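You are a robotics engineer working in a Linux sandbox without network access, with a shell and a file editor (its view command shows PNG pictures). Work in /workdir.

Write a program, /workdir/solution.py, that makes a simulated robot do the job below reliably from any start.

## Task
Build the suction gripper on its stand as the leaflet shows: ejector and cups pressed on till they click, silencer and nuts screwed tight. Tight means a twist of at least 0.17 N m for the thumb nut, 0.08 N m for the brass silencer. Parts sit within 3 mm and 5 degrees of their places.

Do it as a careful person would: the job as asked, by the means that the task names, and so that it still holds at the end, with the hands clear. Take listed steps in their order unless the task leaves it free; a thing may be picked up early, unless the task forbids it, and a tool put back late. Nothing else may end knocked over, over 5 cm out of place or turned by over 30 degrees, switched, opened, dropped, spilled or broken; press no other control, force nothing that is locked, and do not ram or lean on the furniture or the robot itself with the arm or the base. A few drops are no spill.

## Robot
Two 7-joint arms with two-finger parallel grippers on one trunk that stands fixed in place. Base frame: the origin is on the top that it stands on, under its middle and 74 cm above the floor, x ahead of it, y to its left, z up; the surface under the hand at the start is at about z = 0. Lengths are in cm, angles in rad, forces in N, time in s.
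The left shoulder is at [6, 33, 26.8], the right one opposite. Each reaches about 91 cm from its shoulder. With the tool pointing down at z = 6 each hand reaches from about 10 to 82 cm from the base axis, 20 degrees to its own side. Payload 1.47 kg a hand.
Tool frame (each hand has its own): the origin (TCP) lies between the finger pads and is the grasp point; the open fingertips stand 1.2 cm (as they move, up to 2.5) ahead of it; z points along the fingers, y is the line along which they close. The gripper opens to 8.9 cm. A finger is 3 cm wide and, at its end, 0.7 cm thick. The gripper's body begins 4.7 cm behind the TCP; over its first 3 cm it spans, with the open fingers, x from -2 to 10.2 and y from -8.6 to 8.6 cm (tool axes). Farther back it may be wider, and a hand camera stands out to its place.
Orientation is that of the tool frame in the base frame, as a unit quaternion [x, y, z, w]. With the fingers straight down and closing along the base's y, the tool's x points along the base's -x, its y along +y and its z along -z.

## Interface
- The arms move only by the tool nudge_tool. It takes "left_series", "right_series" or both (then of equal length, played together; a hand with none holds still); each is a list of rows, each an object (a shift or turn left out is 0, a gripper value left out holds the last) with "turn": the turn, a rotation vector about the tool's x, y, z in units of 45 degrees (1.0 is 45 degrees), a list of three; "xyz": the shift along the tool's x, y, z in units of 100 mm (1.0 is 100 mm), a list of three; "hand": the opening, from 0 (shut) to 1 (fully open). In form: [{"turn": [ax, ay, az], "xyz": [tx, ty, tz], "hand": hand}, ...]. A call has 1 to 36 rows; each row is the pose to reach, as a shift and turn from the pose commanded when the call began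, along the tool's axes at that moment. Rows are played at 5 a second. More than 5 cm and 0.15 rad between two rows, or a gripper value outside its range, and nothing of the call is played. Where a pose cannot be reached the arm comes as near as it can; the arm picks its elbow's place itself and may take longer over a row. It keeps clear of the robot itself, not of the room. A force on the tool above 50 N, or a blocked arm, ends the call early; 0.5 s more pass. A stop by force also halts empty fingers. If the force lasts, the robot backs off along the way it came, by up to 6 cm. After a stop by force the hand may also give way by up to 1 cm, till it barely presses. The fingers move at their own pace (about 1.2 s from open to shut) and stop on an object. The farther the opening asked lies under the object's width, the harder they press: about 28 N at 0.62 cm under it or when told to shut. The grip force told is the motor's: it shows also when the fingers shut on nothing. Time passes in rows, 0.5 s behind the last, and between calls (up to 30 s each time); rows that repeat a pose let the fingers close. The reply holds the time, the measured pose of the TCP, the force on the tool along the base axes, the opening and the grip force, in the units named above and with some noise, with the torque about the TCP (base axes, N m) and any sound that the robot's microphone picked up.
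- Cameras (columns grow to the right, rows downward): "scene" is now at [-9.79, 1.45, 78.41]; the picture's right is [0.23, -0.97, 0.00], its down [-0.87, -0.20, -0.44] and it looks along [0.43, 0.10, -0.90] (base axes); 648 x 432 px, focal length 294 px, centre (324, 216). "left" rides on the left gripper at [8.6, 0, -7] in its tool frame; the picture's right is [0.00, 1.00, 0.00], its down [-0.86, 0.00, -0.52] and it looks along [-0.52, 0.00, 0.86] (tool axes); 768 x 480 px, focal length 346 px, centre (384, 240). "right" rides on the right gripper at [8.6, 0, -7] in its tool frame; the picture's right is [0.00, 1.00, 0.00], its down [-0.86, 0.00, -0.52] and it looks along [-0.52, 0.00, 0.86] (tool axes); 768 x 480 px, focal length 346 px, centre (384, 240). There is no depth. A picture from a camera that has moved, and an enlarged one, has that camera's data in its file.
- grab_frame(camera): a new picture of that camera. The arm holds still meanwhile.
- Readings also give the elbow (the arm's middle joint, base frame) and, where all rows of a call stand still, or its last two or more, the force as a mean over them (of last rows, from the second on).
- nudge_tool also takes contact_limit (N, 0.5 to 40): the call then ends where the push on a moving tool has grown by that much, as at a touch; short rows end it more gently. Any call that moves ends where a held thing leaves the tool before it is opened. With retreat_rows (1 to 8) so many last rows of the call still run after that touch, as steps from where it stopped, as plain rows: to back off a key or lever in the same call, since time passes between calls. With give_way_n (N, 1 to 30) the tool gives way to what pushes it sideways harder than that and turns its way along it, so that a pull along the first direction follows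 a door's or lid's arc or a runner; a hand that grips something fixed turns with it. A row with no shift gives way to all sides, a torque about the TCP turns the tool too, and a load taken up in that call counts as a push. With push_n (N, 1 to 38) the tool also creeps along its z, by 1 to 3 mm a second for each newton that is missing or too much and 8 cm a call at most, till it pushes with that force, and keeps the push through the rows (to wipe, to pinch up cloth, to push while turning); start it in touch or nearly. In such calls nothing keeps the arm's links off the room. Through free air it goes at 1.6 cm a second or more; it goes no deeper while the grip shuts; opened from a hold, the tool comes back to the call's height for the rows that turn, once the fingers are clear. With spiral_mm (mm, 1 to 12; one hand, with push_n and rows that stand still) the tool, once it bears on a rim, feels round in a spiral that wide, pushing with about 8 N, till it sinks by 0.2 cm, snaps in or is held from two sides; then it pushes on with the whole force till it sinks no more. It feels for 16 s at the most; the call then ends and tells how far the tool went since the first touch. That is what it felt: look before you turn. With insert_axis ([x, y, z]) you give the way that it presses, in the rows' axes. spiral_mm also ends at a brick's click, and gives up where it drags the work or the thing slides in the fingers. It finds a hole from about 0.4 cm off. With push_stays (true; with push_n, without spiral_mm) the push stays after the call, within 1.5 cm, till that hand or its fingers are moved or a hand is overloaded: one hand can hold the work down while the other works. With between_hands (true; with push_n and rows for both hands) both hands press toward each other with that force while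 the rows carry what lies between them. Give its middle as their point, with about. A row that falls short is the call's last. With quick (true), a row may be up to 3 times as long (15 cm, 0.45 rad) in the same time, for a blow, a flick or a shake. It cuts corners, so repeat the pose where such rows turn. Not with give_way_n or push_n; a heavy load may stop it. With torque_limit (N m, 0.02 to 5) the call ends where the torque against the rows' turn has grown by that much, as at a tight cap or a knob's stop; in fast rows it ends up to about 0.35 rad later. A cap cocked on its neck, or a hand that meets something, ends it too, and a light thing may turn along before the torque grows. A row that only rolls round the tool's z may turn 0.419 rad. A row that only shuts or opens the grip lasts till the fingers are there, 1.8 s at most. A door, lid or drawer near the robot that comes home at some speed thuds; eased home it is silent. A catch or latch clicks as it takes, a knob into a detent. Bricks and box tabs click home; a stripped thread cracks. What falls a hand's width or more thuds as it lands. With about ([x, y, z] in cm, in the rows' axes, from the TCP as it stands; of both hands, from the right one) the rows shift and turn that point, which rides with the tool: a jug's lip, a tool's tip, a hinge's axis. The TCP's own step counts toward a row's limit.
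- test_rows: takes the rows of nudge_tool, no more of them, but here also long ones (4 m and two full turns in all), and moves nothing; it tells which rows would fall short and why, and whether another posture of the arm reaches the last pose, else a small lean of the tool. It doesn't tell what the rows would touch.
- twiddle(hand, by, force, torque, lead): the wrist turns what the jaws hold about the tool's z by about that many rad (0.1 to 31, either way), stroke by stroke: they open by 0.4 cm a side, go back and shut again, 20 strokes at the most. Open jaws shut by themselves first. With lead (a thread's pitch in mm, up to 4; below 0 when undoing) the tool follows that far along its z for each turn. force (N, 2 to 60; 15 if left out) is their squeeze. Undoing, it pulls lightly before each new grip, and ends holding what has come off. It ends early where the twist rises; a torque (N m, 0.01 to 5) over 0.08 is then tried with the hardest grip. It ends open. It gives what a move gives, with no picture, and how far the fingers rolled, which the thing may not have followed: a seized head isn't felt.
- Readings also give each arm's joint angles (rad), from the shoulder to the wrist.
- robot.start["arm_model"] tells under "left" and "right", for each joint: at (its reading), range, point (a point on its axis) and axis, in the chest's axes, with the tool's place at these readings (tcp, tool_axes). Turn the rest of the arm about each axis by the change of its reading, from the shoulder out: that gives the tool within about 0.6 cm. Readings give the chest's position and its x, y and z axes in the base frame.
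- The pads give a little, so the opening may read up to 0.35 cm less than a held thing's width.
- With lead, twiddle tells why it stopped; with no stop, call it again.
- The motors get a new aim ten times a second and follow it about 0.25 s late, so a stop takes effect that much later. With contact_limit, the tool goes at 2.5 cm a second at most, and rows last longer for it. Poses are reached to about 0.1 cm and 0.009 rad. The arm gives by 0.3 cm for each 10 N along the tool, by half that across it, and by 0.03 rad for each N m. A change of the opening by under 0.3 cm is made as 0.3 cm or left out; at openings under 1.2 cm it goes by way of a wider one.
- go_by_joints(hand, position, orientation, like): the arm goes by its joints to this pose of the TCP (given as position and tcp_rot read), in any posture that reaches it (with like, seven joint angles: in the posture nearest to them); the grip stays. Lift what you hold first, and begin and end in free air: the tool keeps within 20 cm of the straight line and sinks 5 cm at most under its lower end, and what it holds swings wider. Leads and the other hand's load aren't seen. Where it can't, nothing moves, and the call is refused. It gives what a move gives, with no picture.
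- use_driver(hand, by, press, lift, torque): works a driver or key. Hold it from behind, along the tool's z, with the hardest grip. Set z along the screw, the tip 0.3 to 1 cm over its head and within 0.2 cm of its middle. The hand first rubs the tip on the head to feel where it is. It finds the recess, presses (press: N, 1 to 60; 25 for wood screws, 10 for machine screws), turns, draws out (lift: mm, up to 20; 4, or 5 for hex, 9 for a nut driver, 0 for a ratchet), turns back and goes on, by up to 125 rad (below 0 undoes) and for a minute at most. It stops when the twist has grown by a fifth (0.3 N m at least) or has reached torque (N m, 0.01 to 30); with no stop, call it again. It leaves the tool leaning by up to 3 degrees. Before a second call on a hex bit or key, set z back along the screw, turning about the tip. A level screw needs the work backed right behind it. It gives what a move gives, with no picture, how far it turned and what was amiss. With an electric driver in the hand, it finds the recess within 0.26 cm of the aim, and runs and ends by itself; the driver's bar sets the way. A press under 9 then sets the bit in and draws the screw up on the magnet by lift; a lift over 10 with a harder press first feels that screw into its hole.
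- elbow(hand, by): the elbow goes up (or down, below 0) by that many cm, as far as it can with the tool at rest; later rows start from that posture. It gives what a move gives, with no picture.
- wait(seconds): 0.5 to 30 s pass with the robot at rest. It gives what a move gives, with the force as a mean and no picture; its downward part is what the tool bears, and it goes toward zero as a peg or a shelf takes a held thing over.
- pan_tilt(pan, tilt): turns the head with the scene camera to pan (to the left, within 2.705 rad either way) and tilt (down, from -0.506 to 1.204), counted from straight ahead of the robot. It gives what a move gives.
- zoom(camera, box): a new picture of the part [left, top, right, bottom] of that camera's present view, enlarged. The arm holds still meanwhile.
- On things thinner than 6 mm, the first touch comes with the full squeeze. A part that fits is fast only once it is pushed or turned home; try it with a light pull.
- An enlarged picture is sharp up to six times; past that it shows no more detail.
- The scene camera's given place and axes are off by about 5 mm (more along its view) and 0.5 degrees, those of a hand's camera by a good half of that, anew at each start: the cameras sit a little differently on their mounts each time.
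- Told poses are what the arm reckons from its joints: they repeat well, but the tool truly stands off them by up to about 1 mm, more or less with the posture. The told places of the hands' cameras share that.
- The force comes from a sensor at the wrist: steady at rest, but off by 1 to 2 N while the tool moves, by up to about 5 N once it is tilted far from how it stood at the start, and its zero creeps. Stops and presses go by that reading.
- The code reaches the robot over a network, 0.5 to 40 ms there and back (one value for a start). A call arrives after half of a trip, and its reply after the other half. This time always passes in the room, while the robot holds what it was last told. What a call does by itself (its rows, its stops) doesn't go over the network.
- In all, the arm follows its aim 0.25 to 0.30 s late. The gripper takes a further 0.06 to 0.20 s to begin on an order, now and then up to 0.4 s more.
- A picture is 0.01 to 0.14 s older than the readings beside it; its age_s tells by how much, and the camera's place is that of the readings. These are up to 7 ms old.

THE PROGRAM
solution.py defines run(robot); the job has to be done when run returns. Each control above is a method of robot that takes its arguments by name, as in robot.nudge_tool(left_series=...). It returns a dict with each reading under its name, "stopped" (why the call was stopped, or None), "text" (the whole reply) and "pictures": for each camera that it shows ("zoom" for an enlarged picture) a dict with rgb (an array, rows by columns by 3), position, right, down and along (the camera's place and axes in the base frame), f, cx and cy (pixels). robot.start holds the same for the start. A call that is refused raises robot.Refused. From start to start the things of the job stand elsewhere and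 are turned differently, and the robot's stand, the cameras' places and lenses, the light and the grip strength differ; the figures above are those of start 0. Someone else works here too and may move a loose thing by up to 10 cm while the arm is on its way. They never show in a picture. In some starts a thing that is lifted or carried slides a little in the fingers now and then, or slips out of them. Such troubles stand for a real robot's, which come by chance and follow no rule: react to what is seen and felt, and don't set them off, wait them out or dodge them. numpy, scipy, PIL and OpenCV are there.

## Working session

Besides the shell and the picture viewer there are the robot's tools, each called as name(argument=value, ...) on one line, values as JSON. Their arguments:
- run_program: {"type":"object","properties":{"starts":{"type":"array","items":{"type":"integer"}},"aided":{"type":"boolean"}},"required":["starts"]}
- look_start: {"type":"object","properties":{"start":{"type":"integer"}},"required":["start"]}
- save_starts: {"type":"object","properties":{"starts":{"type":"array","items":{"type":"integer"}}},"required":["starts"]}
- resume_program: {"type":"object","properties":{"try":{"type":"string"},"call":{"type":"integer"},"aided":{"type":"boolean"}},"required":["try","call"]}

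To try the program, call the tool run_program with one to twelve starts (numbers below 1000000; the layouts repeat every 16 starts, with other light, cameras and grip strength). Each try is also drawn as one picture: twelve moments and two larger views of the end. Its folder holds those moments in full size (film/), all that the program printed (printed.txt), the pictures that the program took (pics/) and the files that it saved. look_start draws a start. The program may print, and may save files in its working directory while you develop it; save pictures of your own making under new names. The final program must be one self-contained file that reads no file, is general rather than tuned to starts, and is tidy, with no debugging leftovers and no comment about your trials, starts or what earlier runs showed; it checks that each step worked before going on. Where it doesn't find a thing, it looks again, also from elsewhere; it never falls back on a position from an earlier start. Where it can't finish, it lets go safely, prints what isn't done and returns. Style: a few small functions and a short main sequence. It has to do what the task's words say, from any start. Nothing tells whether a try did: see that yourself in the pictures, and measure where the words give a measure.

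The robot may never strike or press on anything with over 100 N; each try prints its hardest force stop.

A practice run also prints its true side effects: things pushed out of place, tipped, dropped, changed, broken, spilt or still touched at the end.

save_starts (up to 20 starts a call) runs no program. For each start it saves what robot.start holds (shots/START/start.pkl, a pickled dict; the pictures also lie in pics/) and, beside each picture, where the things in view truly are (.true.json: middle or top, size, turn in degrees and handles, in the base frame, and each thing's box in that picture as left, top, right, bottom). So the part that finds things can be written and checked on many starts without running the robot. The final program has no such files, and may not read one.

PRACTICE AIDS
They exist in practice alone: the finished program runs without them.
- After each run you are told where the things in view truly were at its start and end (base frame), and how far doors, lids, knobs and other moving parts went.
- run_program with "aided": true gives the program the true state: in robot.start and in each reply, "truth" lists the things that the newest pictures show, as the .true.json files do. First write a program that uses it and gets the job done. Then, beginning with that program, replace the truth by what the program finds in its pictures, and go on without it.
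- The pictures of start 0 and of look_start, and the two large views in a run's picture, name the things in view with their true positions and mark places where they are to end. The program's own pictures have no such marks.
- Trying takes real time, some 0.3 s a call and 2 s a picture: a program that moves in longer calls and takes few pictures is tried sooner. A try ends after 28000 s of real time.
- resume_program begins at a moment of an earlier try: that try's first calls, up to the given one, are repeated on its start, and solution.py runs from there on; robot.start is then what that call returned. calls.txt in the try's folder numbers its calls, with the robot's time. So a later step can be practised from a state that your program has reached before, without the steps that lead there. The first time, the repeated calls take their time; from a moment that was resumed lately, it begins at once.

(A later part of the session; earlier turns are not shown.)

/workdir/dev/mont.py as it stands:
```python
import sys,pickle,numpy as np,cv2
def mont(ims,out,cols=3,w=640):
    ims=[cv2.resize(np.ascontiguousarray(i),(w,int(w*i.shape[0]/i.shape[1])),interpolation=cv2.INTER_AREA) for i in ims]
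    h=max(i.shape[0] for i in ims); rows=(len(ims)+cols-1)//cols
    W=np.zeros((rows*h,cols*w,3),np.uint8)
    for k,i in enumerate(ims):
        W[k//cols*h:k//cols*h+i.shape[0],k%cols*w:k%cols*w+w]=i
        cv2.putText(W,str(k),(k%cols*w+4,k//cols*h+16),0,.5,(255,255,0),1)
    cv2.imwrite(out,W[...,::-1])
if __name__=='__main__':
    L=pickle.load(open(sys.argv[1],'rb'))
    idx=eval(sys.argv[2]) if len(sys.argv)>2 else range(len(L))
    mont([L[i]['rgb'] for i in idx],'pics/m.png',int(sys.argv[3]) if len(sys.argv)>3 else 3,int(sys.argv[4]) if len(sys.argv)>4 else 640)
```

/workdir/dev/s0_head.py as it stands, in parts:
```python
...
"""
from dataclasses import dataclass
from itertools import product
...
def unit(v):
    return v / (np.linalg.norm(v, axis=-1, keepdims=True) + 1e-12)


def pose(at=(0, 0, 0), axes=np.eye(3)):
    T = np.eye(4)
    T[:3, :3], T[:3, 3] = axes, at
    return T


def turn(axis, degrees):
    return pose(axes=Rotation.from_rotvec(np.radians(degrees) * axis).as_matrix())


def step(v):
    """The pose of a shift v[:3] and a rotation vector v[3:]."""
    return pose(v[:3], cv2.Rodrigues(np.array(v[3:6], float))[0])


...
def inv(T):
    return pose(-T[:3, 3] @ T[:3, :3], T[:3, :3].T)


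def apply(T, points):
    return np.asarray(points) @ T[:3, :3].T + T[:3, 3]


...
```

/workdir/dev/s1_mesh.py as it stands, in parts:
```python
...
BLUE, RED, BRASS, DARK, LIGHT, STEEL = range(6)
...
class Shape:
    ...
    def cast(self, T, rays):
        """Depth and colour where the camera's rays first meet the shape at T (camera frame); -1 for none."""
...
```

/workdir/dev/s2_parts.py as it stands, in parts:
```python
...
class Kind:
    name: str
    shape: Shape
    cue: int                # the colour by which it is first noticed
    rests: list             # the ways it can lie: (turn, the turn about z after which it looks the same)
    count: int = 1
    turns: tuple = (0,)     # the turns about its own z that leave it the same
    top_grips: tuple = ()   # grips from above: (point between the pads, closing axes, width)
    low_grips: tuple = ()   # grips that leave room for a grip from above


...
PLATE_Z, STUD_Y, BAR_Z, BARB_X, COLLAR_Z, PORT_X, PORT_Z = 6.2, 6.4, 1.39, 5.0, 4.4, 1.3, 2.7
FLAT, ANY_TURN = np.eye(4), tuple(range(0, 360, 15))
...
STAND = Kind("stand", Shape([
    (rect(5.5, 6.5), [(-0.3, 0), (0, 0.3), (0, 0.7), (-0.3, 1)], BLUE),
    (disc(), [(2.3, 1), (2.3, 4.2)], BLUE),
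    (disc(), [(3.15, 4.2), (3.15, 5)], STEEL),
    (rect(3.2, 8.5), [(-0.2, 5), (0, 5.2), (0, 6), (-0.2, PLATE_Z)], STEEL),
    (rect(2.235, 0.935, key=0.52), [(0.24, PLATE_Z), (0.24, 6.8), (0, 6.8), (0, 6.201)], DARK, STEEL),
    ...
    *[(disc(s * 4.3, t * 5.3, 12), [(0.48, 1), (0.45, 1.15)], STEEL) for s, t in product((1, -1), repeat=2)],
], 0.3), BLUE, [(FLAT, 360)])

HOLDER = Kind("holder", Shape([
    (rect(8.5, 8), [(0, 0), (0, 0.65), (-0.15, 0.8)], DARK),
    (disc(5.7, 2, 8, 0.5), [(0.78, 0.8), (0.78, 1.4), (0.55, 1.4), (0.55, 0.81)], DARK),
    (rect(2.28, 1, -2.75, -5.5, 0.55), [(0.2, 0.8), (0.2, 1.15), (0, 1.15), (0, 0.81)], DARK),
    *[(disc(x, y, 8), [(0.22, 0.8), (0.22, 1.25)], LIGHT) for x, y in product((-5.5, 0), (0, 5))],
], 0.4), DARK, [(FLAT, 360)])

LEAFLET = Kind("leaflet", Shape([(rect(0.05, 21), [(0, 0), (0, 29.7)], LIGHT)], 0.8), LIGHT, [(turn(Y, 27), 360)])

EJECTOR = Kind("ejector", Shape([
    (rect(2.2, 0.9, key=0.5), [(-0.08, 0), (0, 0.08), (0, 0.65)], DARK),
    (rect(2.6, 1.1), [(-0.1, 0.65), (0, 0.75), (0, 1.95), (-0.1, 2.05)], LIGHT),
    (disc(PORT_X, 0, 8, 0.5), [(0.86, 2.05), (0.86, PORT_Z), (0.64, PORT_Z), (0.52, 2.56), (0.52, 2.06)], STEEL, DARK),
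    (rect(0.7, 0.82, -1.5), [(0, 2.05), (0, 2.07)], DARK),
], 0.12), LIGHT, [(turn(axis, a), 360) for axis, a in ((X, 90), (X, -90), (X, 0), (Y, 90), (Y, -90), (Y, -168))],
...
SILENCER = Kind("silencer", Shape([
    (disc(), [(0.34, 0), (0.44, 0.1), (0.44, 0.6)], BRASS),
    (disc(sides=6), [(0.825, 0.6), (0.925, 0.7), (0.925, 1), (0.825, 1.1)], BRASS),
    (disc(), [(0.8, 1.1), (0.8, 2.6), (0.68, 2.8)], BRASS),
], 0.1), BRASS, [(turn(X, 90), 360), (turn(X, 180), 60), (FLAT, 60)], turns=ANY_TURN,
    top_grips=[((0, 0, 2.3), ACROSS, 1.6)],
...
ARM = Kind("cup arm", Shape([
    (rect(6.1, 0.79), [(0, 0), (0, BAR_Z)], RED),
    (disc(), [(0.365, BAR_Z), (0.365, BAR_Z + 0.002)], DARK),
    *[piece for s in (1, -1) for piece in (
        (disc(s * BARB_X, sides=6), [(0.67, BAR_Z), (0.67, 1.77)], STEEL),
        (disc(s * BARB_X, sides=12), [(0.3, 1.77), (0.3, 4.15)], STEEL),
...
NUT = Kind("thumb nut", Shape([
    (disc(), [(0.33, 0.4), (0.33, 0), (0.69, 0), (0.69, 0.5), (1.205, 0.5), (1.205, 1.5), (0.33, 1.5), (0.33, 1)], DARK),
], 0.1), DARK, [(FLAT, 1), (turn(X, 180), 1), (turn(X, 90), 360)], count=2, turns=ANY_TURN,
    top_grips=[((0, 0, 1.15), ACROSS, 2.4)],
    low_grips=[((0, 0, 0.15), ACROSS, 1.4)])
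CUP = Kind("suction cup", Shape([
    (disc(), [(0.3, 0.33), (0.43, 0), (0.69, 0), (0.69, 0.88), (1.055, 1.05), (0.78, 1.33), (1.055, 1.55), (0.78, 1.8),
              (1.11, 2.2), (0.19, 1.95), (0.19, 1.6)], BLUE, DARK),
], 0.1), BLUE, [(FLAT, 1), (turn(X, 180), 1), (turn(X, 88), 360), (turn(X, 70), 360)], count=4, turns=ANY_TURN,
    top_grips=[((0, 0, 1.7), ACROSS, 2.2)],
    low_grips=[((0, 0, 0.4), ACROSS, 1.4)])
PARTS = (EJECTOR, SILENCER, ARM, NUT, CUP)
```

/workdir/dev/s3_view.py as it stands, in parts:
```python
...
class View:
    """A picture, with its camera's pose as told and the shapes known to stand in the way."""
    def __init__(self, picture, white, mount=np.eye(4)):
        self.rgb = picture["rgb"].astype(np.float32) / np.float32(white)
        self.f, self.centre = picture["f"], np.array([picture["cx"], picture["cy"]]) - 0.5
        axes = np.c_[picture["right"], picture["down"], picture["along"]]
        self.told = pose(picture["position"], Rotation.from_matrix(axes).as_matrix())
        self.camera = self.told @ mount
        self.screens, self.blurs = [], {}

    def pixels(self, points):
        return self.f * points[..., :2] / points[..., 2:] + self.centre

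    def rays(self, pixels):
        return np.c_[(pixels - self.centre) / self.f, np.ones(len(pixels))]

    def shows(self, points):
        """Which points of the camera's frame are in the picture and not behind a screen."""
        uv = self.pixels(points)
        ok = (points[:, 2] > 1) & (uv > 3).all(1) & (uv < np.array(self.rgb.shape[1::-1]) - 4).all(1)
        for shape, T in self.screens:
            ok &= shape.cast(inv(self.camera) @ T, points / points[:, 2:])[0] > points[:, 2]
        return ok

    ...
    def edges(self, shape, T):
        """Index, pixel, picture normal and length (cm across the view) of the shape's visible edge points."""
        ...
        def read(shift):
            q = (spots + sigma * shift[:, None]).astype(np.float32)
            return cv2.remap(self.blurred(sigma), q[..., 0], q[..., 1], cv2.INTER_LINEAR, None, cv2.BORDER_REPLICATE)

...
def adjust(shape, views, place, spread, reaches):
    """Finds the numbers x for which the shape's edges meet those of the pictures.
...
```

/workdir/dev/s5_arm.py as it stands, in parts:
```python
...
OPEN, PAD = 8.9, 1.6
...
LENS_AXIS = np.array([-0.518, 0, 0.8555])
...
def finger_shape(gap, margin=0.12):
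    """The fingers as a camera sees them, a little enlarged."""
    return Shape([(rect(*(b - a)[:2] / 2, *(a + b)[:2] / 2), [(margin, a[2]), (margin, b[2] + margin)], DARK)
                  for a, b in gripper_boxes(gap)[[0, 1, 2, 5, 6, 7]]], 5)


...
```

run_program(starts=[1,2,3,5,6,7,8,9,10,11,13,14])

```text
start 1: the program ran to its end; ended at 13 s after 11 calls; force stops 0; side effects: none; picture: runs/009_start1/film.png
truly, at the start (base frame, cm): cup arm middle [43.8, -5.7, 2.6], turned 2.0 degrees; cup arm middle [24.0, 13.3, 2.6], turned -170.0 degrees; thumb nut middle [45.6, 15.1, 0.8], turned 72.0 degrees; suction cup middle [22.2, -6.9, 1.1], turned 110.0 degrees; suction cup middle [43.0, 5.8, 1.1], turned -15.0 degrees; thumb nut middle [40.0, 22.4, 0.8], turned -94.0 degrees; suction cup middle [25.5, -2.5, 1.1], turned -68.0 degrees; suction cup middle [34.7, -36.6, 1.9], turned -120.0 degrees; vacuum ejector middle [47.1, -24.4, 1.1], turned -23.0 degrees; brass silencer middle [29.8, -15.4, 0.8], turned -150.0 degrees; cup holder middle [29.9, -31.5, 0.7], turned -83.0 degrees; leaflet middle [69.6, -1.2, 13.3], turned -90.0 degrees
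truly, at the end (base frame, cm): cup arm middle [43.8, -5.7, 2.6], turned 2.0 degrees; cup arm middle [24.0, 13.3, 2.6], turned -170.0 degrees; thumb nut middle [45.6, 15.1, 0.8], turned 72.0 degrees; suction cup middle [22.2, -6.9, 1.1], turned 110.0 degrees; suction cup middle [43.0, 5.8, 1.1], turned -15.0 degrees; thumb nut middle [40.0, 22.4, 0.8], turned -94.0 degrees; suction cup middle [25.5, -2.5, 1.1], turned -68.0 degrees; suction cup middle [34.7, -36.6, 1.9], turned -120.0 degrees; vacuum ejector middle [47.1, -24.4, 1.1], turned -23.0 degrees; brass silencer middle [29.8, -15.4, 0.8], turned -150.0 degrees; cup holder middle [29.9, -31.5, 0.7], turned -83.0 degrees

start 2: the program ran to its end; ended at 13 s after 11 calls; force stops 0; side effects: none; picture: runs/009_start2/film.png
truly, at the start (base frame, cm): cup arm middle [30.7, 26.0, 2.6], turned 70.0 degrees; cup arm middle [31.0, 41.1, 2.6], turned -11.0 degrees; thumb nut middle [12.4, 11.9, 0.8], turned -72.0 degrees; suction cup middle [18.2, 9.3, 1.1], turned -89.0 degrees; suction cup middle [43.9, 15.7, 1.1], turned 29.0 degrees; thumb nut middle [17.4, 22.2, 0.8], turned 91.0 degrees; suction cup middle [11.9, -16.3, 1.9], turned 85.0 degrees; suction cup middle [38.1, 0.6, 1.1], turned -45.0 degrees; vacuum ejector middle [31.2, -29.8, 1.1], turned -80.0 degrees; brass silencer middle [24.7, 12.4, 1.8], turned 41.0 degrees; cup holder middle [20.9, -12.7, 0.7], turned -100.0 degrees; leaflet middle [61.2, 9.1, 13.3], turned -99.0 degrees
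truly, at the end (base frame, cm): cup arm middle [30.7, 26.0, 2.6], turned 70.0 degrees; cup arm middle [31.0, 41.1, 2.6], turned -11.0 degrees; thumb nut middle [12.4, 11.9, 0.8], turned -72.0 degrees; suction cup middle [18.2, 9.3, 1.1], turned -89.0 degrees; suction cup middle [43.9, 15.7, 1.1], turned 29.0 degrees; thumb nut middle [17.4, 22.2, 0.8], turned 91.0 degrees; suction cup middle [11.9, -16.3, 1.9], turned 85.0 degrees; suction cup middle [38.1, 0.6, 1.1], turned -45.0 degrees; vacuum ejector middle [31.2, -29.8, 1.1], turned -80.0 degrees; brass silencer middle [24.7, 12.4, 1.8], turned 41.0 degrees

start 3: the program ran to its end; ended at 13 s after 11 calls; force stops 0; side effects: none; picture: runs/009_start3/film.png
truly, at the start (base frame, cm): cup arm middle [14.1, 22.0, 2.6], turned 122.0 degrees; cup arm middle [25.1, 33.8, 2.6], turned 36.0 degrees; thumb nut middle [49.2, 13.3, 0.8], turned -166.0 degrees; suction cup middle [36.3, -22.6, 1.1], turned -118.0 degrees; suction cup middle [42.0, -15.4, 1.9], turned 78.0 degrees; thumb nut middle [49.0, 23.8, 0.8], turned -83.0 degrees; suction cup middle [12.6, -8.3, 1.1], turned -11.0 degrees; suction cup middle [20.1, 6.2, 1.1], turned -87.0 degrees; vacuum ejector middle [35.3, 0.0, 1.9], turned 69.0 degrees; brass silencer middle [42.2, 4.0, 0.8], turned -12.0 degrees; leaflet middle [66.9, 22.9, 13.3], turned -98.0 degrees; cup holder middle [37.0, -7.5, 0.7], turned -90.0 degrees
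truly, at the end (base frame, cm): cup arm middle [14.1, 22.0, 2.6], turned 122.0 degrees; cup arm middle [25.1, 33.8, 2.6], turned 36.0 degrees; thumb nut middle [49.2, 13.3, 0.8], turned -166.0 degrees; suction cup middle [36.3, -22.6, 1.1], turned -118.0 degrees; suction cup middle [42.0, -15.4, 1.9], turned 78.0 degrees; thumb nut middle [49.0, 23.8, 0.8], turned -83.0 degrees; suction cup middle [12.6, -8.3, 1.1], turned -11.0 degrees; suction cup middle [20.1, 6.2, 1.1], turned -87.0 degrees; vacuum ejector middle [35.3, 0.0, 1.9], turned 69.0 degrees; brass silencer middle [42.2, 4.0, 0.8], turned -12.0 degrees

start 5: the program ran to its end; ended at 13 s after 11 calls; force stops 0; side effects: none; picture: runs/009_start5/film.png
truly, at the start (base frame, cm): cup arm middle [46.5, 4.1, 2.6], turned 119.0 degrees; cup arm middle [24.0, 18.2, 2.6], turned 84.0 degrees; thumb nut middle [27.6, 34.4, 0.8], turned -175.0 degrees; suction cup middle [20.9, -20.7, 1.1], turned -158.0 degrees; suction cup middle [21.8, -11.3, 1.1], turned 82.0 degrees; thumb nut middle [45.3, 13.5, 0.8], turned 129.0 degrees; suction cup middle [29.7, -4.9, 1.1], turned 91.0 degrees; suction cup middle [38.8, -5.2, 1.1], turned 113.0 degrees; vacuum ejector middle [49.3, -23.7, 1.1], turned 104.0 degrees; brass silencer middle [23.0, 7.4, 0.8], turned 37.0 degrees; cup holder middle [37.0, -17.5, 0.7], turned -90.0 degrees; leaflet middle [65.5, 14.9, 13.3], turned -96.0 degrees
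truly, at the end (base frame, cm): cup arm middle [46.5, 4.1, 2.6], turned 119.0 degrees; cup arm middle [24.0, 18.2, 2.6], turned 84.0 degrees; thumb nut middle [27.6, 34.4, 0.8], turned -175.0 degrees; suction cup middle [20.9, -20.7, 1.1], turned -158.0 degrees; suction cup middle [21.8, -11.3, 1.1], turned 82.0 degrees; thumb nut middle [45.3, 13.5, 0.8], turned 129.0 degrees; suction cup middle [29.7, -4.9, 1.1], turned 91.0 degrees; suction cup middle [38.8, -5.2, 1.1], turned 113.0 degrees; vacuum ejector middle [49.3, -23.7, 1.1], turned 104.0 degrees; brass silencer middle [23.0, 7.4, 0.8], turned 37.0 degrees; cup holder middle [37.0, -17.5, 0.7], turned -90.0 degrees

start 6: the program ran to its end; ended at 13 s after 11 calls; force stops 0; side effects: none; picture: runs/009_start6/film.png
truly, at the start (base frame, cm): cup arm middle [21.0, 4.9, 2.6], turned 180.0 degrees; cup arm middle [37.0, 29.0, 2.6], turned -48.0 degrees; thumb nut middle [45.1, 10.5, 0.8], turned -126.0 degrees; suction cup middle [26.1, 17.2, 1.1], turned -129.0 degrees; suction cup middle [44.8, -2.9, 1.1], turned 104.0 degrees; thumb nut middle [40.2, 17.9, 0.8], turned -97.0 degrees; suction cup middle [46.5, 3.2, 1.1], turned 120.0 degrees; suction cup middle [51.5, -12.4, 1.1], turned 54.0 degrees; vacuum ejector middle [51.3, -7.3, 1.1], turned 133.0 degrees; brass silencer middle [39.4, -29.9, 0.8], turned -136.0 degrees; cup holder middle [37.0, -17.5, 0.7], turned -90.0 degrees; leaflet middle [66.3, -2.4, 13.3], turned -91.0 degrees
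truly, at the end (base frame, cm): cup arm middle [21.0, 4.9, 2.6], turned 180.0 degrees; cup arm middle [37.0, 29.0, 2.6], turned -48.0 degrees; thumb nut middle [45.1, 10.5, 0.8], turned -126.0 degrees; suction cup middle [26.1, 17.2, 1.1], turned -129.0 degrees; suction cup middle [44.8, -2.9, 1.1], turned 104.0 degrees; thumb nut middle [40.2, 17.9, 0.8], turned -97.0 degrees; suction cup middle [46.5, 3.2, 1.1], turned 120.0 degrees; suction cup middle [51.5, -12.4, 1.1], turned 54.0 degrees; vacuum ejector middle [51.3, -7.3, 1.1], turned 133.0 degrees; brass silencer middle [39.4, -29.9, 0.8], turned -136.0 degrees; cup holder middle [37.0, -17.5, 0.7], turned -90.0 degrees

start 7: the program ran to its end; ended at 13 s after 11 calls; force stops 0; side effects: none; picture: runs/009_start7/film.png
truly, at the start (base frame, cm): cup arm middle [45.3, 4.5, 2.6], turned 164.0 degrees; cup arm middle [34.4, 19.2, 2.6], turned -115.0 degrees; thumb nut middle [43.8, 20.5, 0.8], turned 56.0 degrees; suction cup middle [48.6, -9.7, 1.1], turned 65.0 degrees; suction cup middle [21.4, -0.1, 1.1], turned -9.0 degrees; thumb nut middle [50.6, 14.8, 0.8], turned -176.0 degrees; suction cup middle [30.5, -10.3, 1.1], turned 54.0 degrees; suction cup middle [51.1, -20.8, 1.1], turned 52.0 degrees; vacuum ejector middle [27.5, -27.9, 1.7], turned 180.0 degrees; brass silencer middle [39.3, -7.4, 0.8], turned 96.0 degrees; leaflet middle [65.9, 8.7, 13.3], turned -89.0 degrees; cup holder middle [37.0, -22.5, 0.7], turned -90.0 degrees
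truly, at the end (base frame, cm): cup arm middle [45.3, 4.5, 2.6], turned 164.0 degrees; cup arm middle [34.4, 19.2, 2.6], turned -115.0 degrees; thumb nut middle [43.8, 20.5, 0.8], turned 56.0 degrees; suction cup middle [48.6, -9.7, 1.1], turned 65.0 degrees; suction cup middle [21.4, -0.1, 1.1], turned -9.0 degrees; thumb nut middle [50.6, 14.8, 0.8], turned -176.0 degrees; suction cup middle [30.5, -10.3, 1.1], turned 54.0 degrees; suction cup middle [51.1, -20.8, 1.1], turned 52.0 degrees; vacuum ejector middle [27.5, -27.9, 1.7], turned 180.0 degrees; brass silencer middle [39.3, -7.4, 0.8], turned 96.0 degrees; cup holder middle [37.0, -22.5, 0.7], turned -90.0 degrees

start 8: the program ran to its end; ended at 13 s after 11 calls; force stops 0; side effects: none; picture: runs/009_start8/film.png
truly, at the start (base frame, cm): cup arm middle [34.8, 28.9, 2.6], turned -75.0 degrees; cup arm middle [18.0, 21.3, 2.6], turned -86.0 degrees; thumb nut middle [20.5, -1.6, 0.8], turned 29.0 degrees; suction cup middle [35.0, -23.1, 1.9], turned 128.0 degrees; suction cup middle [31.6, 17.1, 1.1], turned -106.0 degrees; thumb nut middle [33.9, 41.7, 0.8], turned 79.0 degrees; suction cup middle [44.8, -2.7, 1.1], turned 159.0 degrees; suction cup middle [45.6, -10.6, 1.1], turned -121.0 degrees; vacuum ejector middle [16.7, -11.0, 1.1], turned 29.0 degrees; brass silencer middle [37.6, 17.7, 0.8], turned -162.0 degrees; leaflet middle [60.4, 13.0, 13.3], turned -91.0 degrees; cup holder middle [32.0, -17.5, 0.7], turned -90.0 degrees
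truly, at the end (base frame, cm): cup arm middle [34.8, 28.9, 2.6], turned -75.0 degrees; cup arm middle [18.0, 21.3, 2.6], turned -86.0 degrees; thumb nut middle [20.5, -1.6, 0.8], turned 29.0 degrees; suction cup middle [35.0, -23.1, 1.9], turned 128.0 degrees; suction cup middle [31.6, 17.1, 1.1], turned -106.0 degrees; thumb nut middle [33.9, 41.7, 0.8], turned 79.0 degrees; suction cup middle [44.8, -2.7, 1.1], turned 159.0 degrees; suction cup middle [45.6, -10.6, 1.1], turned -121.0 degrees; vacuum ejector middle [16.7, -11.0, 1.1], turned 29.0 degrees; brass silencer middle [37.6, 17.7, 0.8], turned -162.0 degrees; cup holder middle [32.0, -17.5, 0.7], turned -90.0 degrees

start 9: the program ran to its end; ended at 13 s after 11 calls; force stops 0; side effects: none; picture: runs/009_start9/film.png
truly, at the start (base frame, cm): cup arm middle [44.5, 12.8, 2.6], turned 148.0 degrees; cup arm middle [31.2, 34.8, 2.6], turned 35.0 degrees; thumb nut middle [51.9, 14.5, 0.8], turned -69.0 degrees; suction cup middle [29.4, -18.1, 1.9], turned 27.0 degrees; suction cup middle [27.4, 22.4, 1.1], turned 86.0 degrees; thumb nut middle [52.5, 30.1, 0.8], turned 43.0 degrees; suction cup middle [24.3, 2.9, 1.1], turned 68.0 degrees; suction cup middle [31.3, -10.1, 1.9], turned -147.0 degrees; vacuum ejector middle [21.8, -24.8, 1.1], turned 146.0 degrees; brass silencer middle [45.0, 0.8, 0.8], turned -65.0 degrees; cup holder middle [37.0, -12.5, 0.7], turned -90.0 degrees; leaflet middle [65.6, 6.6, 13.3], turned -90.0 degrees
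truly, at the end (base frame, cm): cup arm middle [44.5, 12.8, 2.6], turned 148.0 degrees; cup arm middle [31.2, 34.8, 2.6], turned 35.0 degrees; thumb nut middle [51.9, 14.5, 0.8], turned -69.0 degrees; suction cup middle [29.4, -18.1, 1.9], turned 27.0 degrees; suction cup middle [27.4, 22.4, 1.1], turned 86.0 degrees; thumb nut middle [52.5, 30.1, 0.8], turned 43.0 degrees; suction cup middle [24.3, 2.9, 1.1], turned 68.0 degrees; suction cup middle [31.3, -10.1, 1.9], turned -147.0 degrees; vacuum ejector middle [21.8, -24.8, 1.1], turned 146.0 degrees; brass silencer middle [45.0, 0.8, 0.8], turned -65.0 degrees

start 10: the program ran to its end; ended at 13 s after 11 calls; force stops 0; side effects: none; picture: runs/009_start10/film.png
truly, at the start (base frame, cm): cup arm middle [30.7, 13.1, 2.6], turned -116.0 degrees; cup arm middle [14.9, 9.7, 2.6], turned -43.0 degrees; thumb nut middle [45.4, 13.9, 0.8], turned 89.0 degrees; suction cup middle [34.5, 5.7, 2.1], turned -38.0 degrees; suction cup middle [43.4, 7.5, 1.1], turned 124.0 degrees; thumb nut middle [43.7, 21.3, 0.8], turned -119.0 degrees; suction cup middle [12.4, -10.2, 1.1], turned -125.0 degrees; suction cup middle [25.5, -4.0, 2.1], turned -60.0 degrees; vacuum ejector middle [51.8, -27.5, 1.1], turned 94.0 degrees; brass silencer middle [48.1, -3.6, 0.8], turned -87.0 degrees; cup holder middle [32.0, -22.5, 0.7], turned -90.0 degrees; leaflet middle [62.8, -0.2, 13.3], turned -88.0 degrees
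truly, at the end (base frame, cm): cup arm middle [30.7, 13.1, 2.6], turned -116.0 degrees; cup arm middle [14.9, 9.7, 2.6], turned -43.0 degrees; thumb nut middle [45.4, 13.9, 0.8], turned 89.0 degrees; suction cup middle [34.5, 5.7, 2.1], turned -38.0 degrees; suction cup middle [43.4, 7.5, 1.1], turned 124.0 degrees; thumb nut middle [43.7, 21.3, 0.8], turned -119.0 degrees; suction cup middle [12.4, -10.2, 1.1], turned -125.0 degrees; suction cup middle [25.5, -4.0, 2.1], turned -60.0 degrees; vacuum ejector middle [51.8, -27.5, 1.1], turned 94.0 degrees; brass silencer middle [48.1, -3.6, 0.8], turned -87.0 degrees; cup holder middle [32.0, -22.5, 0.7], turned -90.0 degrees

start 11: the program ran to its end; ended at 13 s after 11 calls; force stops 0; side effects: none; picture: runs/009_start11/film.png
truly, at the start (base frame, cm): cup arm middle [32.3, 8.0, 2.6], turned 121.0 degrees; cup arm middle [22.9, -10.3, 2.6], turned -167.0 degrees; thumb nut middle [26.6, 17.5, 0.8], turned -158.0 degrees; suction cup middle [23.2, -31.4, 1.1], turned 116.0 degrees; suction cup middle [41.0, -9.5, 1.1], turned -49.0 degrees; thumb nut middle [18.6, 12.9, 0.8], turned -150.0 degrees; suction cup middle [13.7, 2.8, 1.1], turned -32.0 degrees; suction cup middle [30.8, -23.2, 1.9], turned 7.0 degrees; vacuum ejector middle [35.3, -40.8, 1.2], turned -56.0 degrees; brass silencer middle [39.1, -14.7, 0.8], turned -71.0 degrees; leaflet middle [55.8, 7.1, 13.3], turned -85.0 degrees; cup holder middle [35.4, -29.8, 0.7], turned -72.0 degrees
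truly, at the end (base frame, cm): cup arm middle [32.3, 8.0, 2.6], turned 121.0 degrees; cup arm middle [22.9, -10.3, 2.6], turned -167.0 degrees; thumb nut middle [26.6, 17.5, 0.8], turned -158.0 degrees; suction cup middle [23.2, -31.4, 1.1], turned 116.0 degrees; suction cup middle [41.0, -9.5, 1.1], turned -49.0 degrees; thumb nut middle [18.6, 12.9, 0.8], turned -150.0 degrees; suction cup middle [13.7, 2.8, 1.1], turned -32.0 degrees; suction cup middle [30.8, -23.2, 1.9], turned 7.0 degrees; vacuum ejector middle [35.3, -40.8, 1.2], turned -56.0 degrees; brass silencer middle [39.1, -14.7, 0.8], turned -71.0 degrees; cup holder middle [35.4, -29.8, 0.7], turned -72.0 degrees

start 13: the program ran to its end; ended at 13 s after 11 calls; force stops 0; side effects: none; picture: runs/009_start13/film.png
truly, at the start (base frame, cm): cup arm middle [7.4, 16.2, 2.6], turned -21.0 degrees; cup arm middle [37.6, 40.1, 2.6], turned -70.0 degrees; thumb nut middle [44.4, 11.4, 0.8], turned 45.0 degrees; suction cup middle [40.8, -2.6, 1.1], turned -79.0 degrees; suction cup middle [12.6, -18.6, 1.1], turned 69.0 degrees; thumb nut middle [41.5, 4.0, 0.8], turned -45.0 degrees; suction cup middle [33.7, -10.4, 1.9], turned 143.0 degrees; suction cup middle [20.3, 9.4, 1.1], turned -162.0 degrees; vacuum ejector middle [27.1, -12.4, 1.6], turned -169.0 degrees; brass silencer middle [14.5, -11.5, 0.8], turned 153.0 degrees; cup holder middle [38.3, -15.1, 0.7], turned -79.0 degrees; leaflet middle [62.8, 19.2, 13.3], turned -84.0 degrees
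truly, at the end (base frame, cm): cup arm middle [7.4, 16.2, 2.6], turned -21.0 degrees; cup arm middle [37.6, 40.1, 2.6], turned -70.0 degrees; thumb nut middle [44.4, 11.4, 0.8], turned 45.0 degrees; suction cup middle [40.8, -2.6, 1.1], turned -79.0 degrees; suction cup middle [12.6, -18.6, 1.1], turned 69.0 degrees; thumb nut middle [41.5, 4.0, 0.8], turned -45.0 degrees; suction cup middle [33.7, -10.4, 1.9], turned 143.0 degrees; suction cup middle [20.3, 9.4, 1.1], turned -162.0 degrees; vacuum ejector middle [27.1, -12.4, 1.6], turned -169.0 degrees; brass silencer middle [14.5, -11.5, 0.8], turned 153.0 degrees; cup holder middle [38.3, -15.1, 0.7], turned -79.0 degrees

start 14: the program ran to its end; ended at 13 s after 11 calls; force stops 0; side effects: none; picture: runs/009_start14/film.png
truly, at the start (base frame, cm): cup arm middle [33.9, 23.5, 2.6], turned -87.0 degrees; cup arm middle [38.8, 18.4, 2.6], turned 97.0 degrees; thumb nut middle [22.6, -2.6, 0.8], turned 150.0 degrees; suction cup middle [23.6, -7.6, 1.1], turned 174.0 degrees; suction cup middle [27.7, 6.9, 1.1], turned -131.0 degrees; thumb nut middle [50.5, 4.3, 0.8], turned 59.0 degrees; suction cup middle [41.1, -22.8, 1.9], turned -58.0 degrees; suction cup middle [49.2, -22.5, 1.1], turned -140.0 degrees; vacuum ejector middle [14.3, -10.6, 1.1], turned 168.0 degrees; brass silencer middle [34.5, 7.6, 0.8], turned -41.0 degrees; cup holder middle [36.7, -26.9, 0.7], turned -89.0 degrees; leaflet middle [67.2, -1.2, 13.3], turned -82.0 degrees
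truly, at the end (base frame, cm): cup arm middle [33.9, 23.5, 2.6], turned -87.0 degrees; cup arm middle [38.8, 18.4, 2.6], turned 97.0 degrees; thumb nut middle [22.6, -2.6, 0.8], turned 150.0 degrees; suction cup middle [23.6, -7.6, 1.1], turned 174.0 degrees; suction cup middle [27.7, 6.9, 1.1], turned -131.0 degrees; thumb nut middle [50.5, 4.3, 0.8], turned 59.0 degrees; suction cup middle [41.1, -22.8, 1.9], turned -58.0 degrees; suction cup middle [49.2, -22.5, 1.1], turned -140.0 degrees; vacuum ejector middle [14.3, -10.6, 1.1], turned 168.0 degrees; brass silencer middle [34.5, 7.6, 0.8], turned -41.0 degrees; cup holder middle [36.7, -26.9, 0.7], turned -89.0 degrees
```

```bash
cd /workdir; ls -la --time-style=full-iso runs/009_start*/log.pkl | awk '{print $7,$9}' | head -12; python3 -c "
import pickle,sys
sys.path.insert(0,'dev')
from mont import mont
ims=[]
for s in (10,13):
    L=pickle.load(open(f'runs/009_start{s}/log.pkl','rb'))['log']; ims+=[L[i]['rgb'] for i in (2,4,5)]
    print([(l['hand'],round(l['f'])) for l in L])
mont(ims,'pics/m.png',3,640)"
```

```text
09:08:41.311664409 runs/009_start1/log.pkl
09:07:41.473083656 runs/009_start10/log.pkl
09:08:11.380622153 runs/009_start11/log.pkl
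09:08:36.815469157 runs/009_start13/log.pkl
09:08:11.407968121 runs/009_start14/log.pkl
09:08:08.005228404 runs/009_start2/log.pkl
09:08:40.753925142 runs/009_start3/log.pkl
09:07:43.088872849 runs/009_start5/log.pkl
09:08:39.942491920 runs/009_start6/log.pkl
09:07:38.433167687 runs/009_start7/log.pkl
09:07:41.179878983 runs/009_start8/log.pkl
09:08:14.133228628 runs/009_start9/log.pkl
[('scene', 324), ('scene', 740), ('scene', 739), ('scene', 736), ('left', 533), ('right', 533)]
[('scene', 289), ('scene', 743), ('scene', 740), ('scene', 740), ('left', 534), ('right', 534)]
```

View /workdir/pics/m.png

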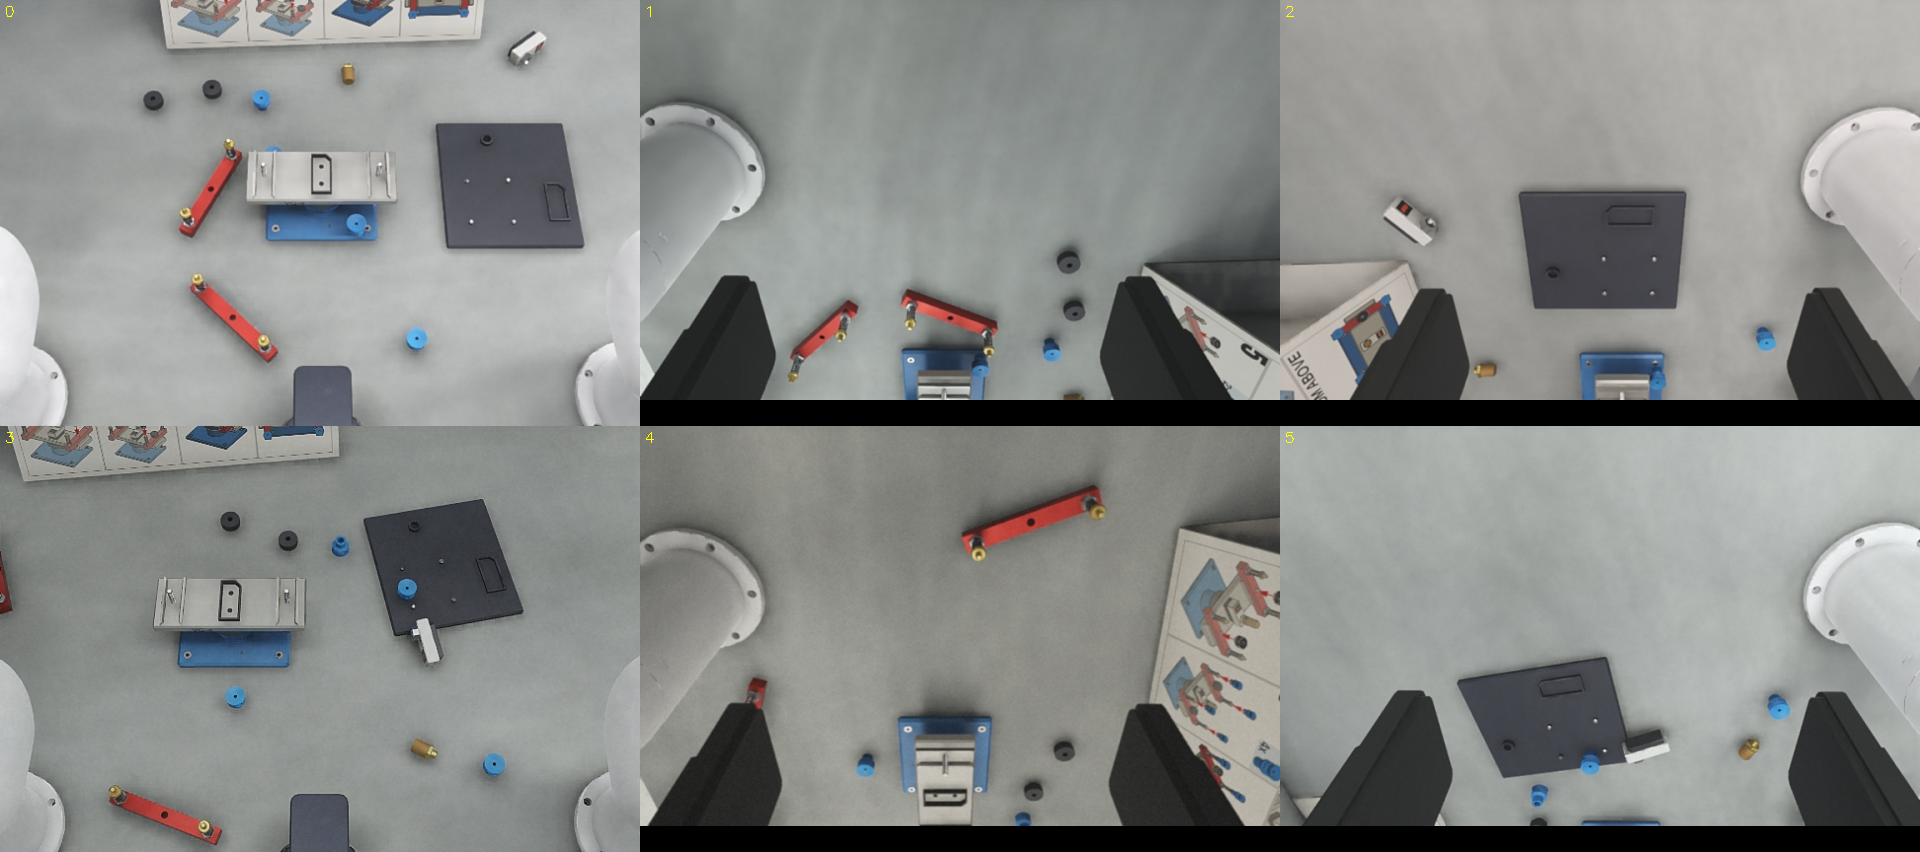

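```bash
cd /workdir; cat > dev/s4_find.py <<'EOF'


def ramp(values, none, full):
    return np.clip((values - none) / (full - none), 0, 1)


def colour_shares(rgb):
    """How well each pixel goes with BLUE, RED, BRASS, DARK, LIGHT and STEEL, from 0 to 1."""
    r, g, b = np.moveaxis(rgb, -1, 0) / (rgb.sum(-1) + 0.3)
    blue, red = ramp(b - r, 0.08, 0.18), ramp(r - g, 0.14, 0.24)
    brass = ramp(g - b, 0.03, 0.09) * (1 - red)
    grey, level = 1 - np.maximum.reduce([blue, red, brass]), rgb.mean(-1)
    return np.stack([blue, red, brass, grey * ramp(level, 0.7, 0.5), grey * ramp(level, 0.45, 0.65), grey / 2], -1)


def ground_height(ground, points):
    """The height of the table, holder or stand under each point."""
    height = np.zeros(points.shape[:-1])
    for thing in ground:
        local = apply(inv(thing.T), points)
        for half_x, half_y, z in thing.kind.floors:
            over = (np.abs(local[..., :2]) < (half_x - 0.25, half_y - 0.25)).all(-1) & (local[..., 2] > z - 1.3)
            height[over] = np.maximum(height[over], z)
    return height


def settle(shape, T, eye, ground):
    """Shifts the pose along the line of sight till the shape rests on what is under it."""
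    slide = np.linspace(-2.5, 2.5, 251)[:, None] * unit(apply(T, shape.middle) - eye)
    corners = apply(T, shape.corners)
    points = slide[:, None] + corners[corners[:, 2] < corners[:, 2].min() + 1.2]
    air = (points[..., 2] - ground_height(ground, points)).min(1)
    return pose(slide[np.argmin(20 * np.abs(air) + np.linalg.norm(slide, axis=1))]) @ T


def refine(shape, T, views, spread, reaches):
    """Fits a pose by shifts and turns about the base's axes; gives it with the results of adjust."""
    middle = apply(T, shape.middle)

    def moved(x):
        return pose(middle) @ step(x) @ pose(-middle) @ T

    x, share, surplus = adjust(shape, views, lambda x: [inv(v.camera) @ moved(x) for v in views], np.array(spread), reaches)
    return moved(x), share, surplus


def colour_samples(view, shape, T):
    """Pixels spread over the shape at T (camera frame), its colours there and the area of each, in radii squared."""
    middle = apply(T, shape.middle)
    spots = middle + np.c_[np.mgrid[-10:11, -10:11].reshape(2, -1).T, np.zeros(441)] * shape.radius / 8
    rays = spots / spots[:, 2:]
    depth, colour = shape.cast(T, rays)
    i = np.nonzero(colour >= 0)[0]
    i = i[view.shows(rays[i] * depth[i, None])]
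    return view.pixels(rays[i]), colour[i], 1 / 64


def cue_spots(kind, view, ground):
    """Places on the bench where the picture shows the kind's colour, the clearest first."""
    pixels = view.f * kind.shape.radius * view.camera[2, 2] / -view.camera[2, 3]
    cue = colour_shares(view.rgb)[..., kind.cue]
    if kind.cue == LIGHT:
        level = view.rgb.mean(2)
        cue = cue * ramp(level / cv2.GaussianBlur(level, (0, 0), min(pixels, 40)), 1.05, 1.2)
    stride = int(np.clip(pixels / 4, 2, 12))
    v, u = np.mgrid[:cue.shape[0]:stride, :cue.shape[1]:stride]
    cue = cv2.GaussianBlur(cv2.resize(cue, u.shape[::-1], interpolation=cv2.INTER_AREA), (0, 0), 0.3 * pixels / stride)
    order = np.argsort(-cue, axis=None)[:(cue > 0.1).sum()]
    rays = view.rays(np.c_[u.flat[order], v.flat[order]] + stride / 2) @ view.camera[:3, :3].T
    eye, spots = view.camera[:3, 3], []
    for level in sorted({0, *(floor[2] for thing in ground for floor in thing.kind.floors)}):
        points = eye + rays * (level + kind.cue_z - eye[2]) / np.minimum(rays[:, 2:], -0.1)
        ok = (ground_height(ground, points) == level) & (np.abs(points[:, :2] - (35, 0)) < (35 + kind.cue_z, 56)).all(1)
        ok[ok] = view.shows(apply(inv(view.camera), points[ok]))
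        spots += [(rank, points[rank], level) for rank in np.nonzero(ok)[0]]
    return [spot[1:] for spot in sorted(spots, key=lambda spot: spot[0])]


def patch_round(view, middle, scale):
    """Maps of the edges in eight directions and of the colours, 101 pixels wide, round a pixel of the picture."""
    rgb = cv2.GaussianBlur(view.rgb, (0, 0), max(0.3, 0.5 / scale))
    warp = np.c_[scale * np.eye(2), 50 - scale * middle]
    rgb = cv2.warpAffine(rgb, warp, (101, 101), borderMode=cv2.BORDER_REPLICATE)
    down, right = np.gradient(cv2.GaussianBlur(np.log(rgb + 0.2), (0, 0), 0.8), axis=(0, 1))
    rise = np.stack([np.linalg.norm(np.cos(a) * right + np.sin(a) * down, axis=2) for a in np.arange(8) * np.pi / 8], 2)
    rise = np.maximum(rise - np.roll(rise, 4, 2) - 0.008, 0)
    return np.dstack([rise / (rise + 0.04) - 0.3, (2 * colour_shares(rgb) - 1) * TELLING]).astype(np.float32)


def guesses(kind, view, spot, level):
    """The poses near the spot that suit the picture best, out of all the ways that the kind can lie."""
    shape, eye, to_camera = kind.shape, view.camera[:3, 3], inv(view.camera)
    seen = apply(to_camera, spot)
    middle, scale = view.pixels(seen), 20 * seen[2] / (shape.radius * view.f)
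    windows = np.lib.stride_tricks.sliding_window_view(patch_round(view, middle, scale), (41, 41), axis=(0, 1))
    found = []
    for rest, period in kind.rests:
        height = level + (apply(rest, shape.middle) - apply(rest, shape.corners))[:, 2].max()

        def lying(ray, yaw):
            return pose(eye + ray * (height - eye[2]) / ray[2]) @ turn(Z, yaw) @ rest @ pose(-shape.middle)

        rated = []
        for yaw in range(0, period, 12):
            T = to_camera @ lying(spot - eye, yaw)
            _, edge, normal, length = view.bare.edges(shape, T)
            face, colour, area = colour_samples(view.bare, shape, T)
            u, v = np.clip(np.rint((np.r_[edge, face] - middle) * scale + 30), 0, 60).astype(int).T
            channel = np.r_[np.rint(np.arctan2(normal[:, 1], normal[:, 0]) * 8 / np.pi).astype(int) % 8, 8 + colour]
            score = np.tensordot(np.r_[length / shape.radius, np.full(len(face), area)], windows[v, u, channel], 1)
            shift = np.array(np.unravel_index(score.argmax(), score.shape))[::-1] - 20
            rated.append((score.max(), yaw, lying(view.camera[:3, :3] @ view.rays((middle + shift / scale)[None])[0], yaw)))
        peaks = [r for k, r in enumerate(rated) if r[0] >= max(rated[k - 1][0], rated[(k + 1) % len(rated)][0])]
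        found += sorted(peaks, key=lambda r: -r[0])[:3]
    return [(score, T) for score, _, T in sorted(found, key=lambda r: -r[0])[:6]]


def rate(kind, T, view, ground):
    """Fits a guess to the picture; gives a score, whether it is convincing, and the pose."""
    shape, eye = kind.shape, view.camera[:3, 3]
    fine = max(0.12, 2.5 * np.linalg.norm(apply(T, shape.middle) - eye) / view.f)
    reaches = np.geomspace(max(fine, 0.17 * shape.radius), fine, 4)
    lean = 0.03 if kind in PARTS else 0.002
    T = refine(shape, T, [view], (1, 1, 0.02, lean, lean, 0.2), reaches)[0]
    T, share, surplus = refine(shape, settle(shape, T, eye, ground), [view], (1, 1, 0.01, lean, lean, 0.2), [fine])
    uv, colour, area = colour_samples(view, shape, inv(view.camera) @ T)
    u, v = np.rint(uv).astype(int).T
    agree = 2 * colour_shares(view.rgb[v, u])[np.arange(len(u)), colour] - 1
    weight = area * TELLING[colour]
    return surplus / shape.radius + weight @ agree, (share, surplus / shape.radius, weight @ agree / (weight.sum() + 1e-9), weight @ agree), T


TELLING = np.array([2, 3, 2, 2, 1, 0.5])
EOF
python3 - <<'EOF'
import re
p='/workdir/dev/s2_parts.py'; s=open(p).read()
s=s.replace("""    count: int = 1
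""","""    cue_z: float = 1        # how high that colour shows
    floors: tuple = ()      # faces that parts may lie on: (half length, half width, height)
    count: int = 1
""")
s=s.replace("], 0.3), BLUE, [(FLAT, 360)])","], 0.3), BLUE, [(FLAT, 360)], cue_z=0.5, floors=[(5.5, 6.5, 1), (3.2, 8.5, PLATE_Z)])")
s=s.replace("], 0.4), DARK, [(FLAT, 360)])","], 0.4), DARK, [(FLAT, 360)], floors=[(8.5, 8, 0.8)])")
s=s.replace("LIGHT, [(turn(Y, 27), 360)])","LIGHT, [(turn(Y, 27), 360)], cue_z=13)")
open(p,'w').write(s)
p='/workdir/dev/s3_view.py'; s=open(p).read()
s=s.replace("""        self.screens, self.blurs = [], {}
""","""        self.screens, self.blurs = [], {}

    @property
    def bare(self):
        view = copy(self)
        view.screens = []
        return view
""")
open(p,'w').write(s)
p='/workdir/dev/s0_head.py'; s=open(p).read()
s=s.replace("from dataclasses","from copy import copy\nfrom dataclasses")
open(p,'w').write(s)
EOF
cat > dev/lib.py <<'EOF'
import glob,json,pickle,time,sys,os
for _f in sorted(glob.glob('/workdir/dev/s[0-9]_*.py')): exec(compile(open(_f).read(),_f,'exec'))
from mont import mont
np.set_printoptions(precision=2,suppress=True,linewidth=170)
NAMES={'cup arm':ARM,'thumb nut':NUT,'suction cup':CUP,'vacuum ejector':EJECTOR,'brass silencer':SILENCER,'cup holder':HOLDER,'leaflet':LEAFLET}
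def truth(s):
    out={}
    for f in glob.glob(f'/workdir/shots/{s%16}/pics/000_*.true.json'):
        for t in json.load(open(f))['things']:
            out[(t['name'],round(t['centre'][0]),round(t['centre'][1]))]=t
    return list(out.values())
def draw(view,things,im=None,col=(255,255,0)):
    if im is None: im=np.ascontiguousarray(np.clip(view.rgb*160,0,255).astype(np.uint8))
    for t in things:
        for u,v in view.edges(t.kind.shape,inv(view.camera)@t.T)[1]: im[int(round(v)),int(round(u))]=col
    return im
def survey(s):
    D=pickle.load(open(f'/workdir/runs/009_start{s}/log.pkl','rb'))
    V=[View(p,D['white'][p['hand']]) for p in D['log']]
    for v,p in zip(V,D['log']):
        if p['hand']!='scene':
            lens=pose((8.6,0,-7),np.c_[Y,np.cross(LENS_AXIS,Y),LENS_AXIS]); v.screens.append((finger_shape(OPEN),v.told@inv(lens)))
    return V,D
STARTS=[1,2,3,5,6,7,8,9,10,11,13,14]
EOF
cat > dev/t1.py <<'EOF'
from lib import *
def scan(kind,view,ground,n=8):
    done=[];out=[]
    for spot,level in cue_spots(kind,view,ground):
        if any(np.linalg.norm(spot-d)<kind.shape.radius for d in done): continue
        done.append(spot)
        G=guesses(kind,view,spot,level)
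        R=sorted([rate(kind,T,view,ground)+(g,) for g,T in G],key=lambda r:-r[0])
        out.append(R)
        if len(done)>=n: break
    return sorted(out,key=lambda R:-R[0][0])
def show(kind,R):
    r=R[0]; T=r[2]
    return f"{r[0]:.1f} g{r[3]:.1f} {np.array(r[1])} at {apply(T,kind.shape.middle).round(1)} yaw {np.degrees(np.arctan2(T[1,0],T[0,0])):.0f} up {T[2,2]:.2f} 2nd {R[1][0] if len(R)>1 else 0:.1f}"
if __name__=='__main__':
  for s in STARTS[:6]:
    V,D=survey(s); print(s,[w.round() for w in D['white'].values()])
    for kind,v in ((LEAFLET,V[0]),(STAND,V[0]),(HOLDER,V[0])):
        t=time.time(); O=scan(kind,v,[],6)
        print(' ',kind.name,len(O),round(time.time()-t,1),show(kind,O[0]),'|',O[1][0][0].round(1) if len(O)>1 else '', [(t['centre'],t['yaw']) for t in truth(s) if NAMES[t['name']] is kind])
EOF
cd dev; OMP_NUM_THREADS=1 python3 t1.py
```

```text
1 [array([172., 170., 165.]), array([157., 158., 151.]), array([161., 161., 155.])]
  leaflet 6 0.4 4.4 g4.6 [0.56 2.62 0.86 1.8 ] at [68.2 -0.4 13.3] yaw -1 up 0.89 2nd 2.6 | 4.2 [([69.6, -1.2, 13.3], -90.0)]
  stand 4 1.1 3.2 g5.6 [0.29 2.35 0.43 0.81] at [33.7 -4.5  4.4] yaw -0 up 1.00 2nd 3.1 | -2.0 []
  holder 5 0.5 4.8 g3.9 [0.38 3.43 0.38 1.39] at [ 28.6 -31.3   0.7] yaw 7 up 1.00 2nd 3.6 | 4.8 [([29.9, -31.5, 0.7], -83.0)]
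2 [array([160., 164., 165.]), array([199., 215., 225.]), array([148., 157., 162.])]
  leaflet 6 0.4 4.3 g4.0 [0.59 2.8  0.78 1.5 ] at [61.9  8.7 13.3] yaw -9 up 0.89 2nd 1.8 | 3.1 [([61.2, 9.1, 13.3], -99.0)]
  stand 5 1.6 4.6 g5.0 [0.35 3.9  0.38 0.69] at [31.   9.8  4.4] yaw 180 up 1.00 2nd 4.5 | 4.6 []
  holder 6 0.8 3.6 g4.8 [0.39 3.35 0.07 0.26] at [ 21.9 -13.1   0.7] yaw -10 up 1.00 2nd 2.7 | 3.5 [([20.9, -12.7, 0.7], -100.0)]
3 [array([165., 164., 152.]), array([133., 134., 127.]), array([152., 152., 143.])]
  leaflet 6 0.4 3.5 g4.9 [0.42 1.88 0.85 1.67] at [65.2 23.3 13.3] yaw -6 up 0.89 2nd 1.0 | 3.0 [([66.9, 22.9, 13.3], -98.0)]
  stand 3 1.0 3.7 g4.8 [0.31 2.87 0.44 0.79] at [34.7 15.1  4.4] yaw 0 up 1.00 2nd 3.6 | -0.8 []
  holder 6 0.8 7.0 g7.9 [0.43 4.04 0.86 2.93] at [36.8 -7.3  0.7] yaw -0 up 1.00 2nd 6.4 | 7.0 [([37.0, -7.5, 0.7], -90.0)]
5 [array([148., 151., 146.]), array([140., 140., 136.]), array([158., 157., 154.])]
  leaflet 6 0.4 5.4 g3.4 [0.66 3.88 0.79 1.56] at [62.  15.8 13.2] yaw -5 up 0.89 2nd 1.5 | 5.4 [([65.5, 14.9, 13.3], -96.0)]
  stand 3 1.0 5.0 g5.9 [0.36 4.06 0.48 0.9 ] at [33.2  5.3  4.4] yaw 180 up 1.00 2nd 4.9 | -0.3 []
  holder 6 0.8 9.5 g8.3 [0.54 6.37 0.91 3.1 ] at [ 35.3 -16.9   0.7] yaw 1 up 1.00 2nd 8.3 | 9.5 [([37.0, -17.5, 0.7], -90.0)]
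6 [array([157., 158., 151.]), array([154., 155., 147.]), array([184., 185., 179.])]
  leaflet 6 0.4 5.1 g2.7 [0.65 3.31 0.86 1.79] at [64.5 -2.2 13.3] yaw -2 up 0.89 2nd 2.5 | 5.1 [([66.3, -2.4, 13.3], -91.0)]
  stand 2 0.7 3.1 g3.8 [0.29 2.26 0.42 0.8 ] at [34.8  5.   4.4] yaw 179 up 1.00 2nd 3.0 | -1.6 []
  holder 6 0.9 8.9 g7.7 [0.52 5.91 0.86 2.96] at [ 36.6 -17.1   0.7] yaw -0 up 1.00 2nd 8.3 | 8.9 [([37.0, -17.5, 0.7], -90.0)]
7 [array([166., 168., 165.]), array([138., 140., 135.]), array([193., 191., 185.])]
  leaflet 6 0.4 4.4 g2.8 [0.57 2.72 0.83 1.7 ] at [64.8  8.5 13.3] yaw 1 up 0.89 2nd 2.4 | 4.3 [([65.9, 8.7, 13.3], -89.0)]
  stand 3 1.0 3.6 g5.0 [0.32 2.97 0.31 0.61] at [34.9 -0.2  4.4] yaw 179 up 1.00 2nd 3.5 | 0.9 []
  holder 6 0.8 8.3 g9.1 [0.48 5.25 0.88 3.02] at [ 37.  -22.5   0.7] yaw 0 up 1.00 2nd 7.2 | 8.3 [([37.0, -22.5, 0.7], -90.0)]
```

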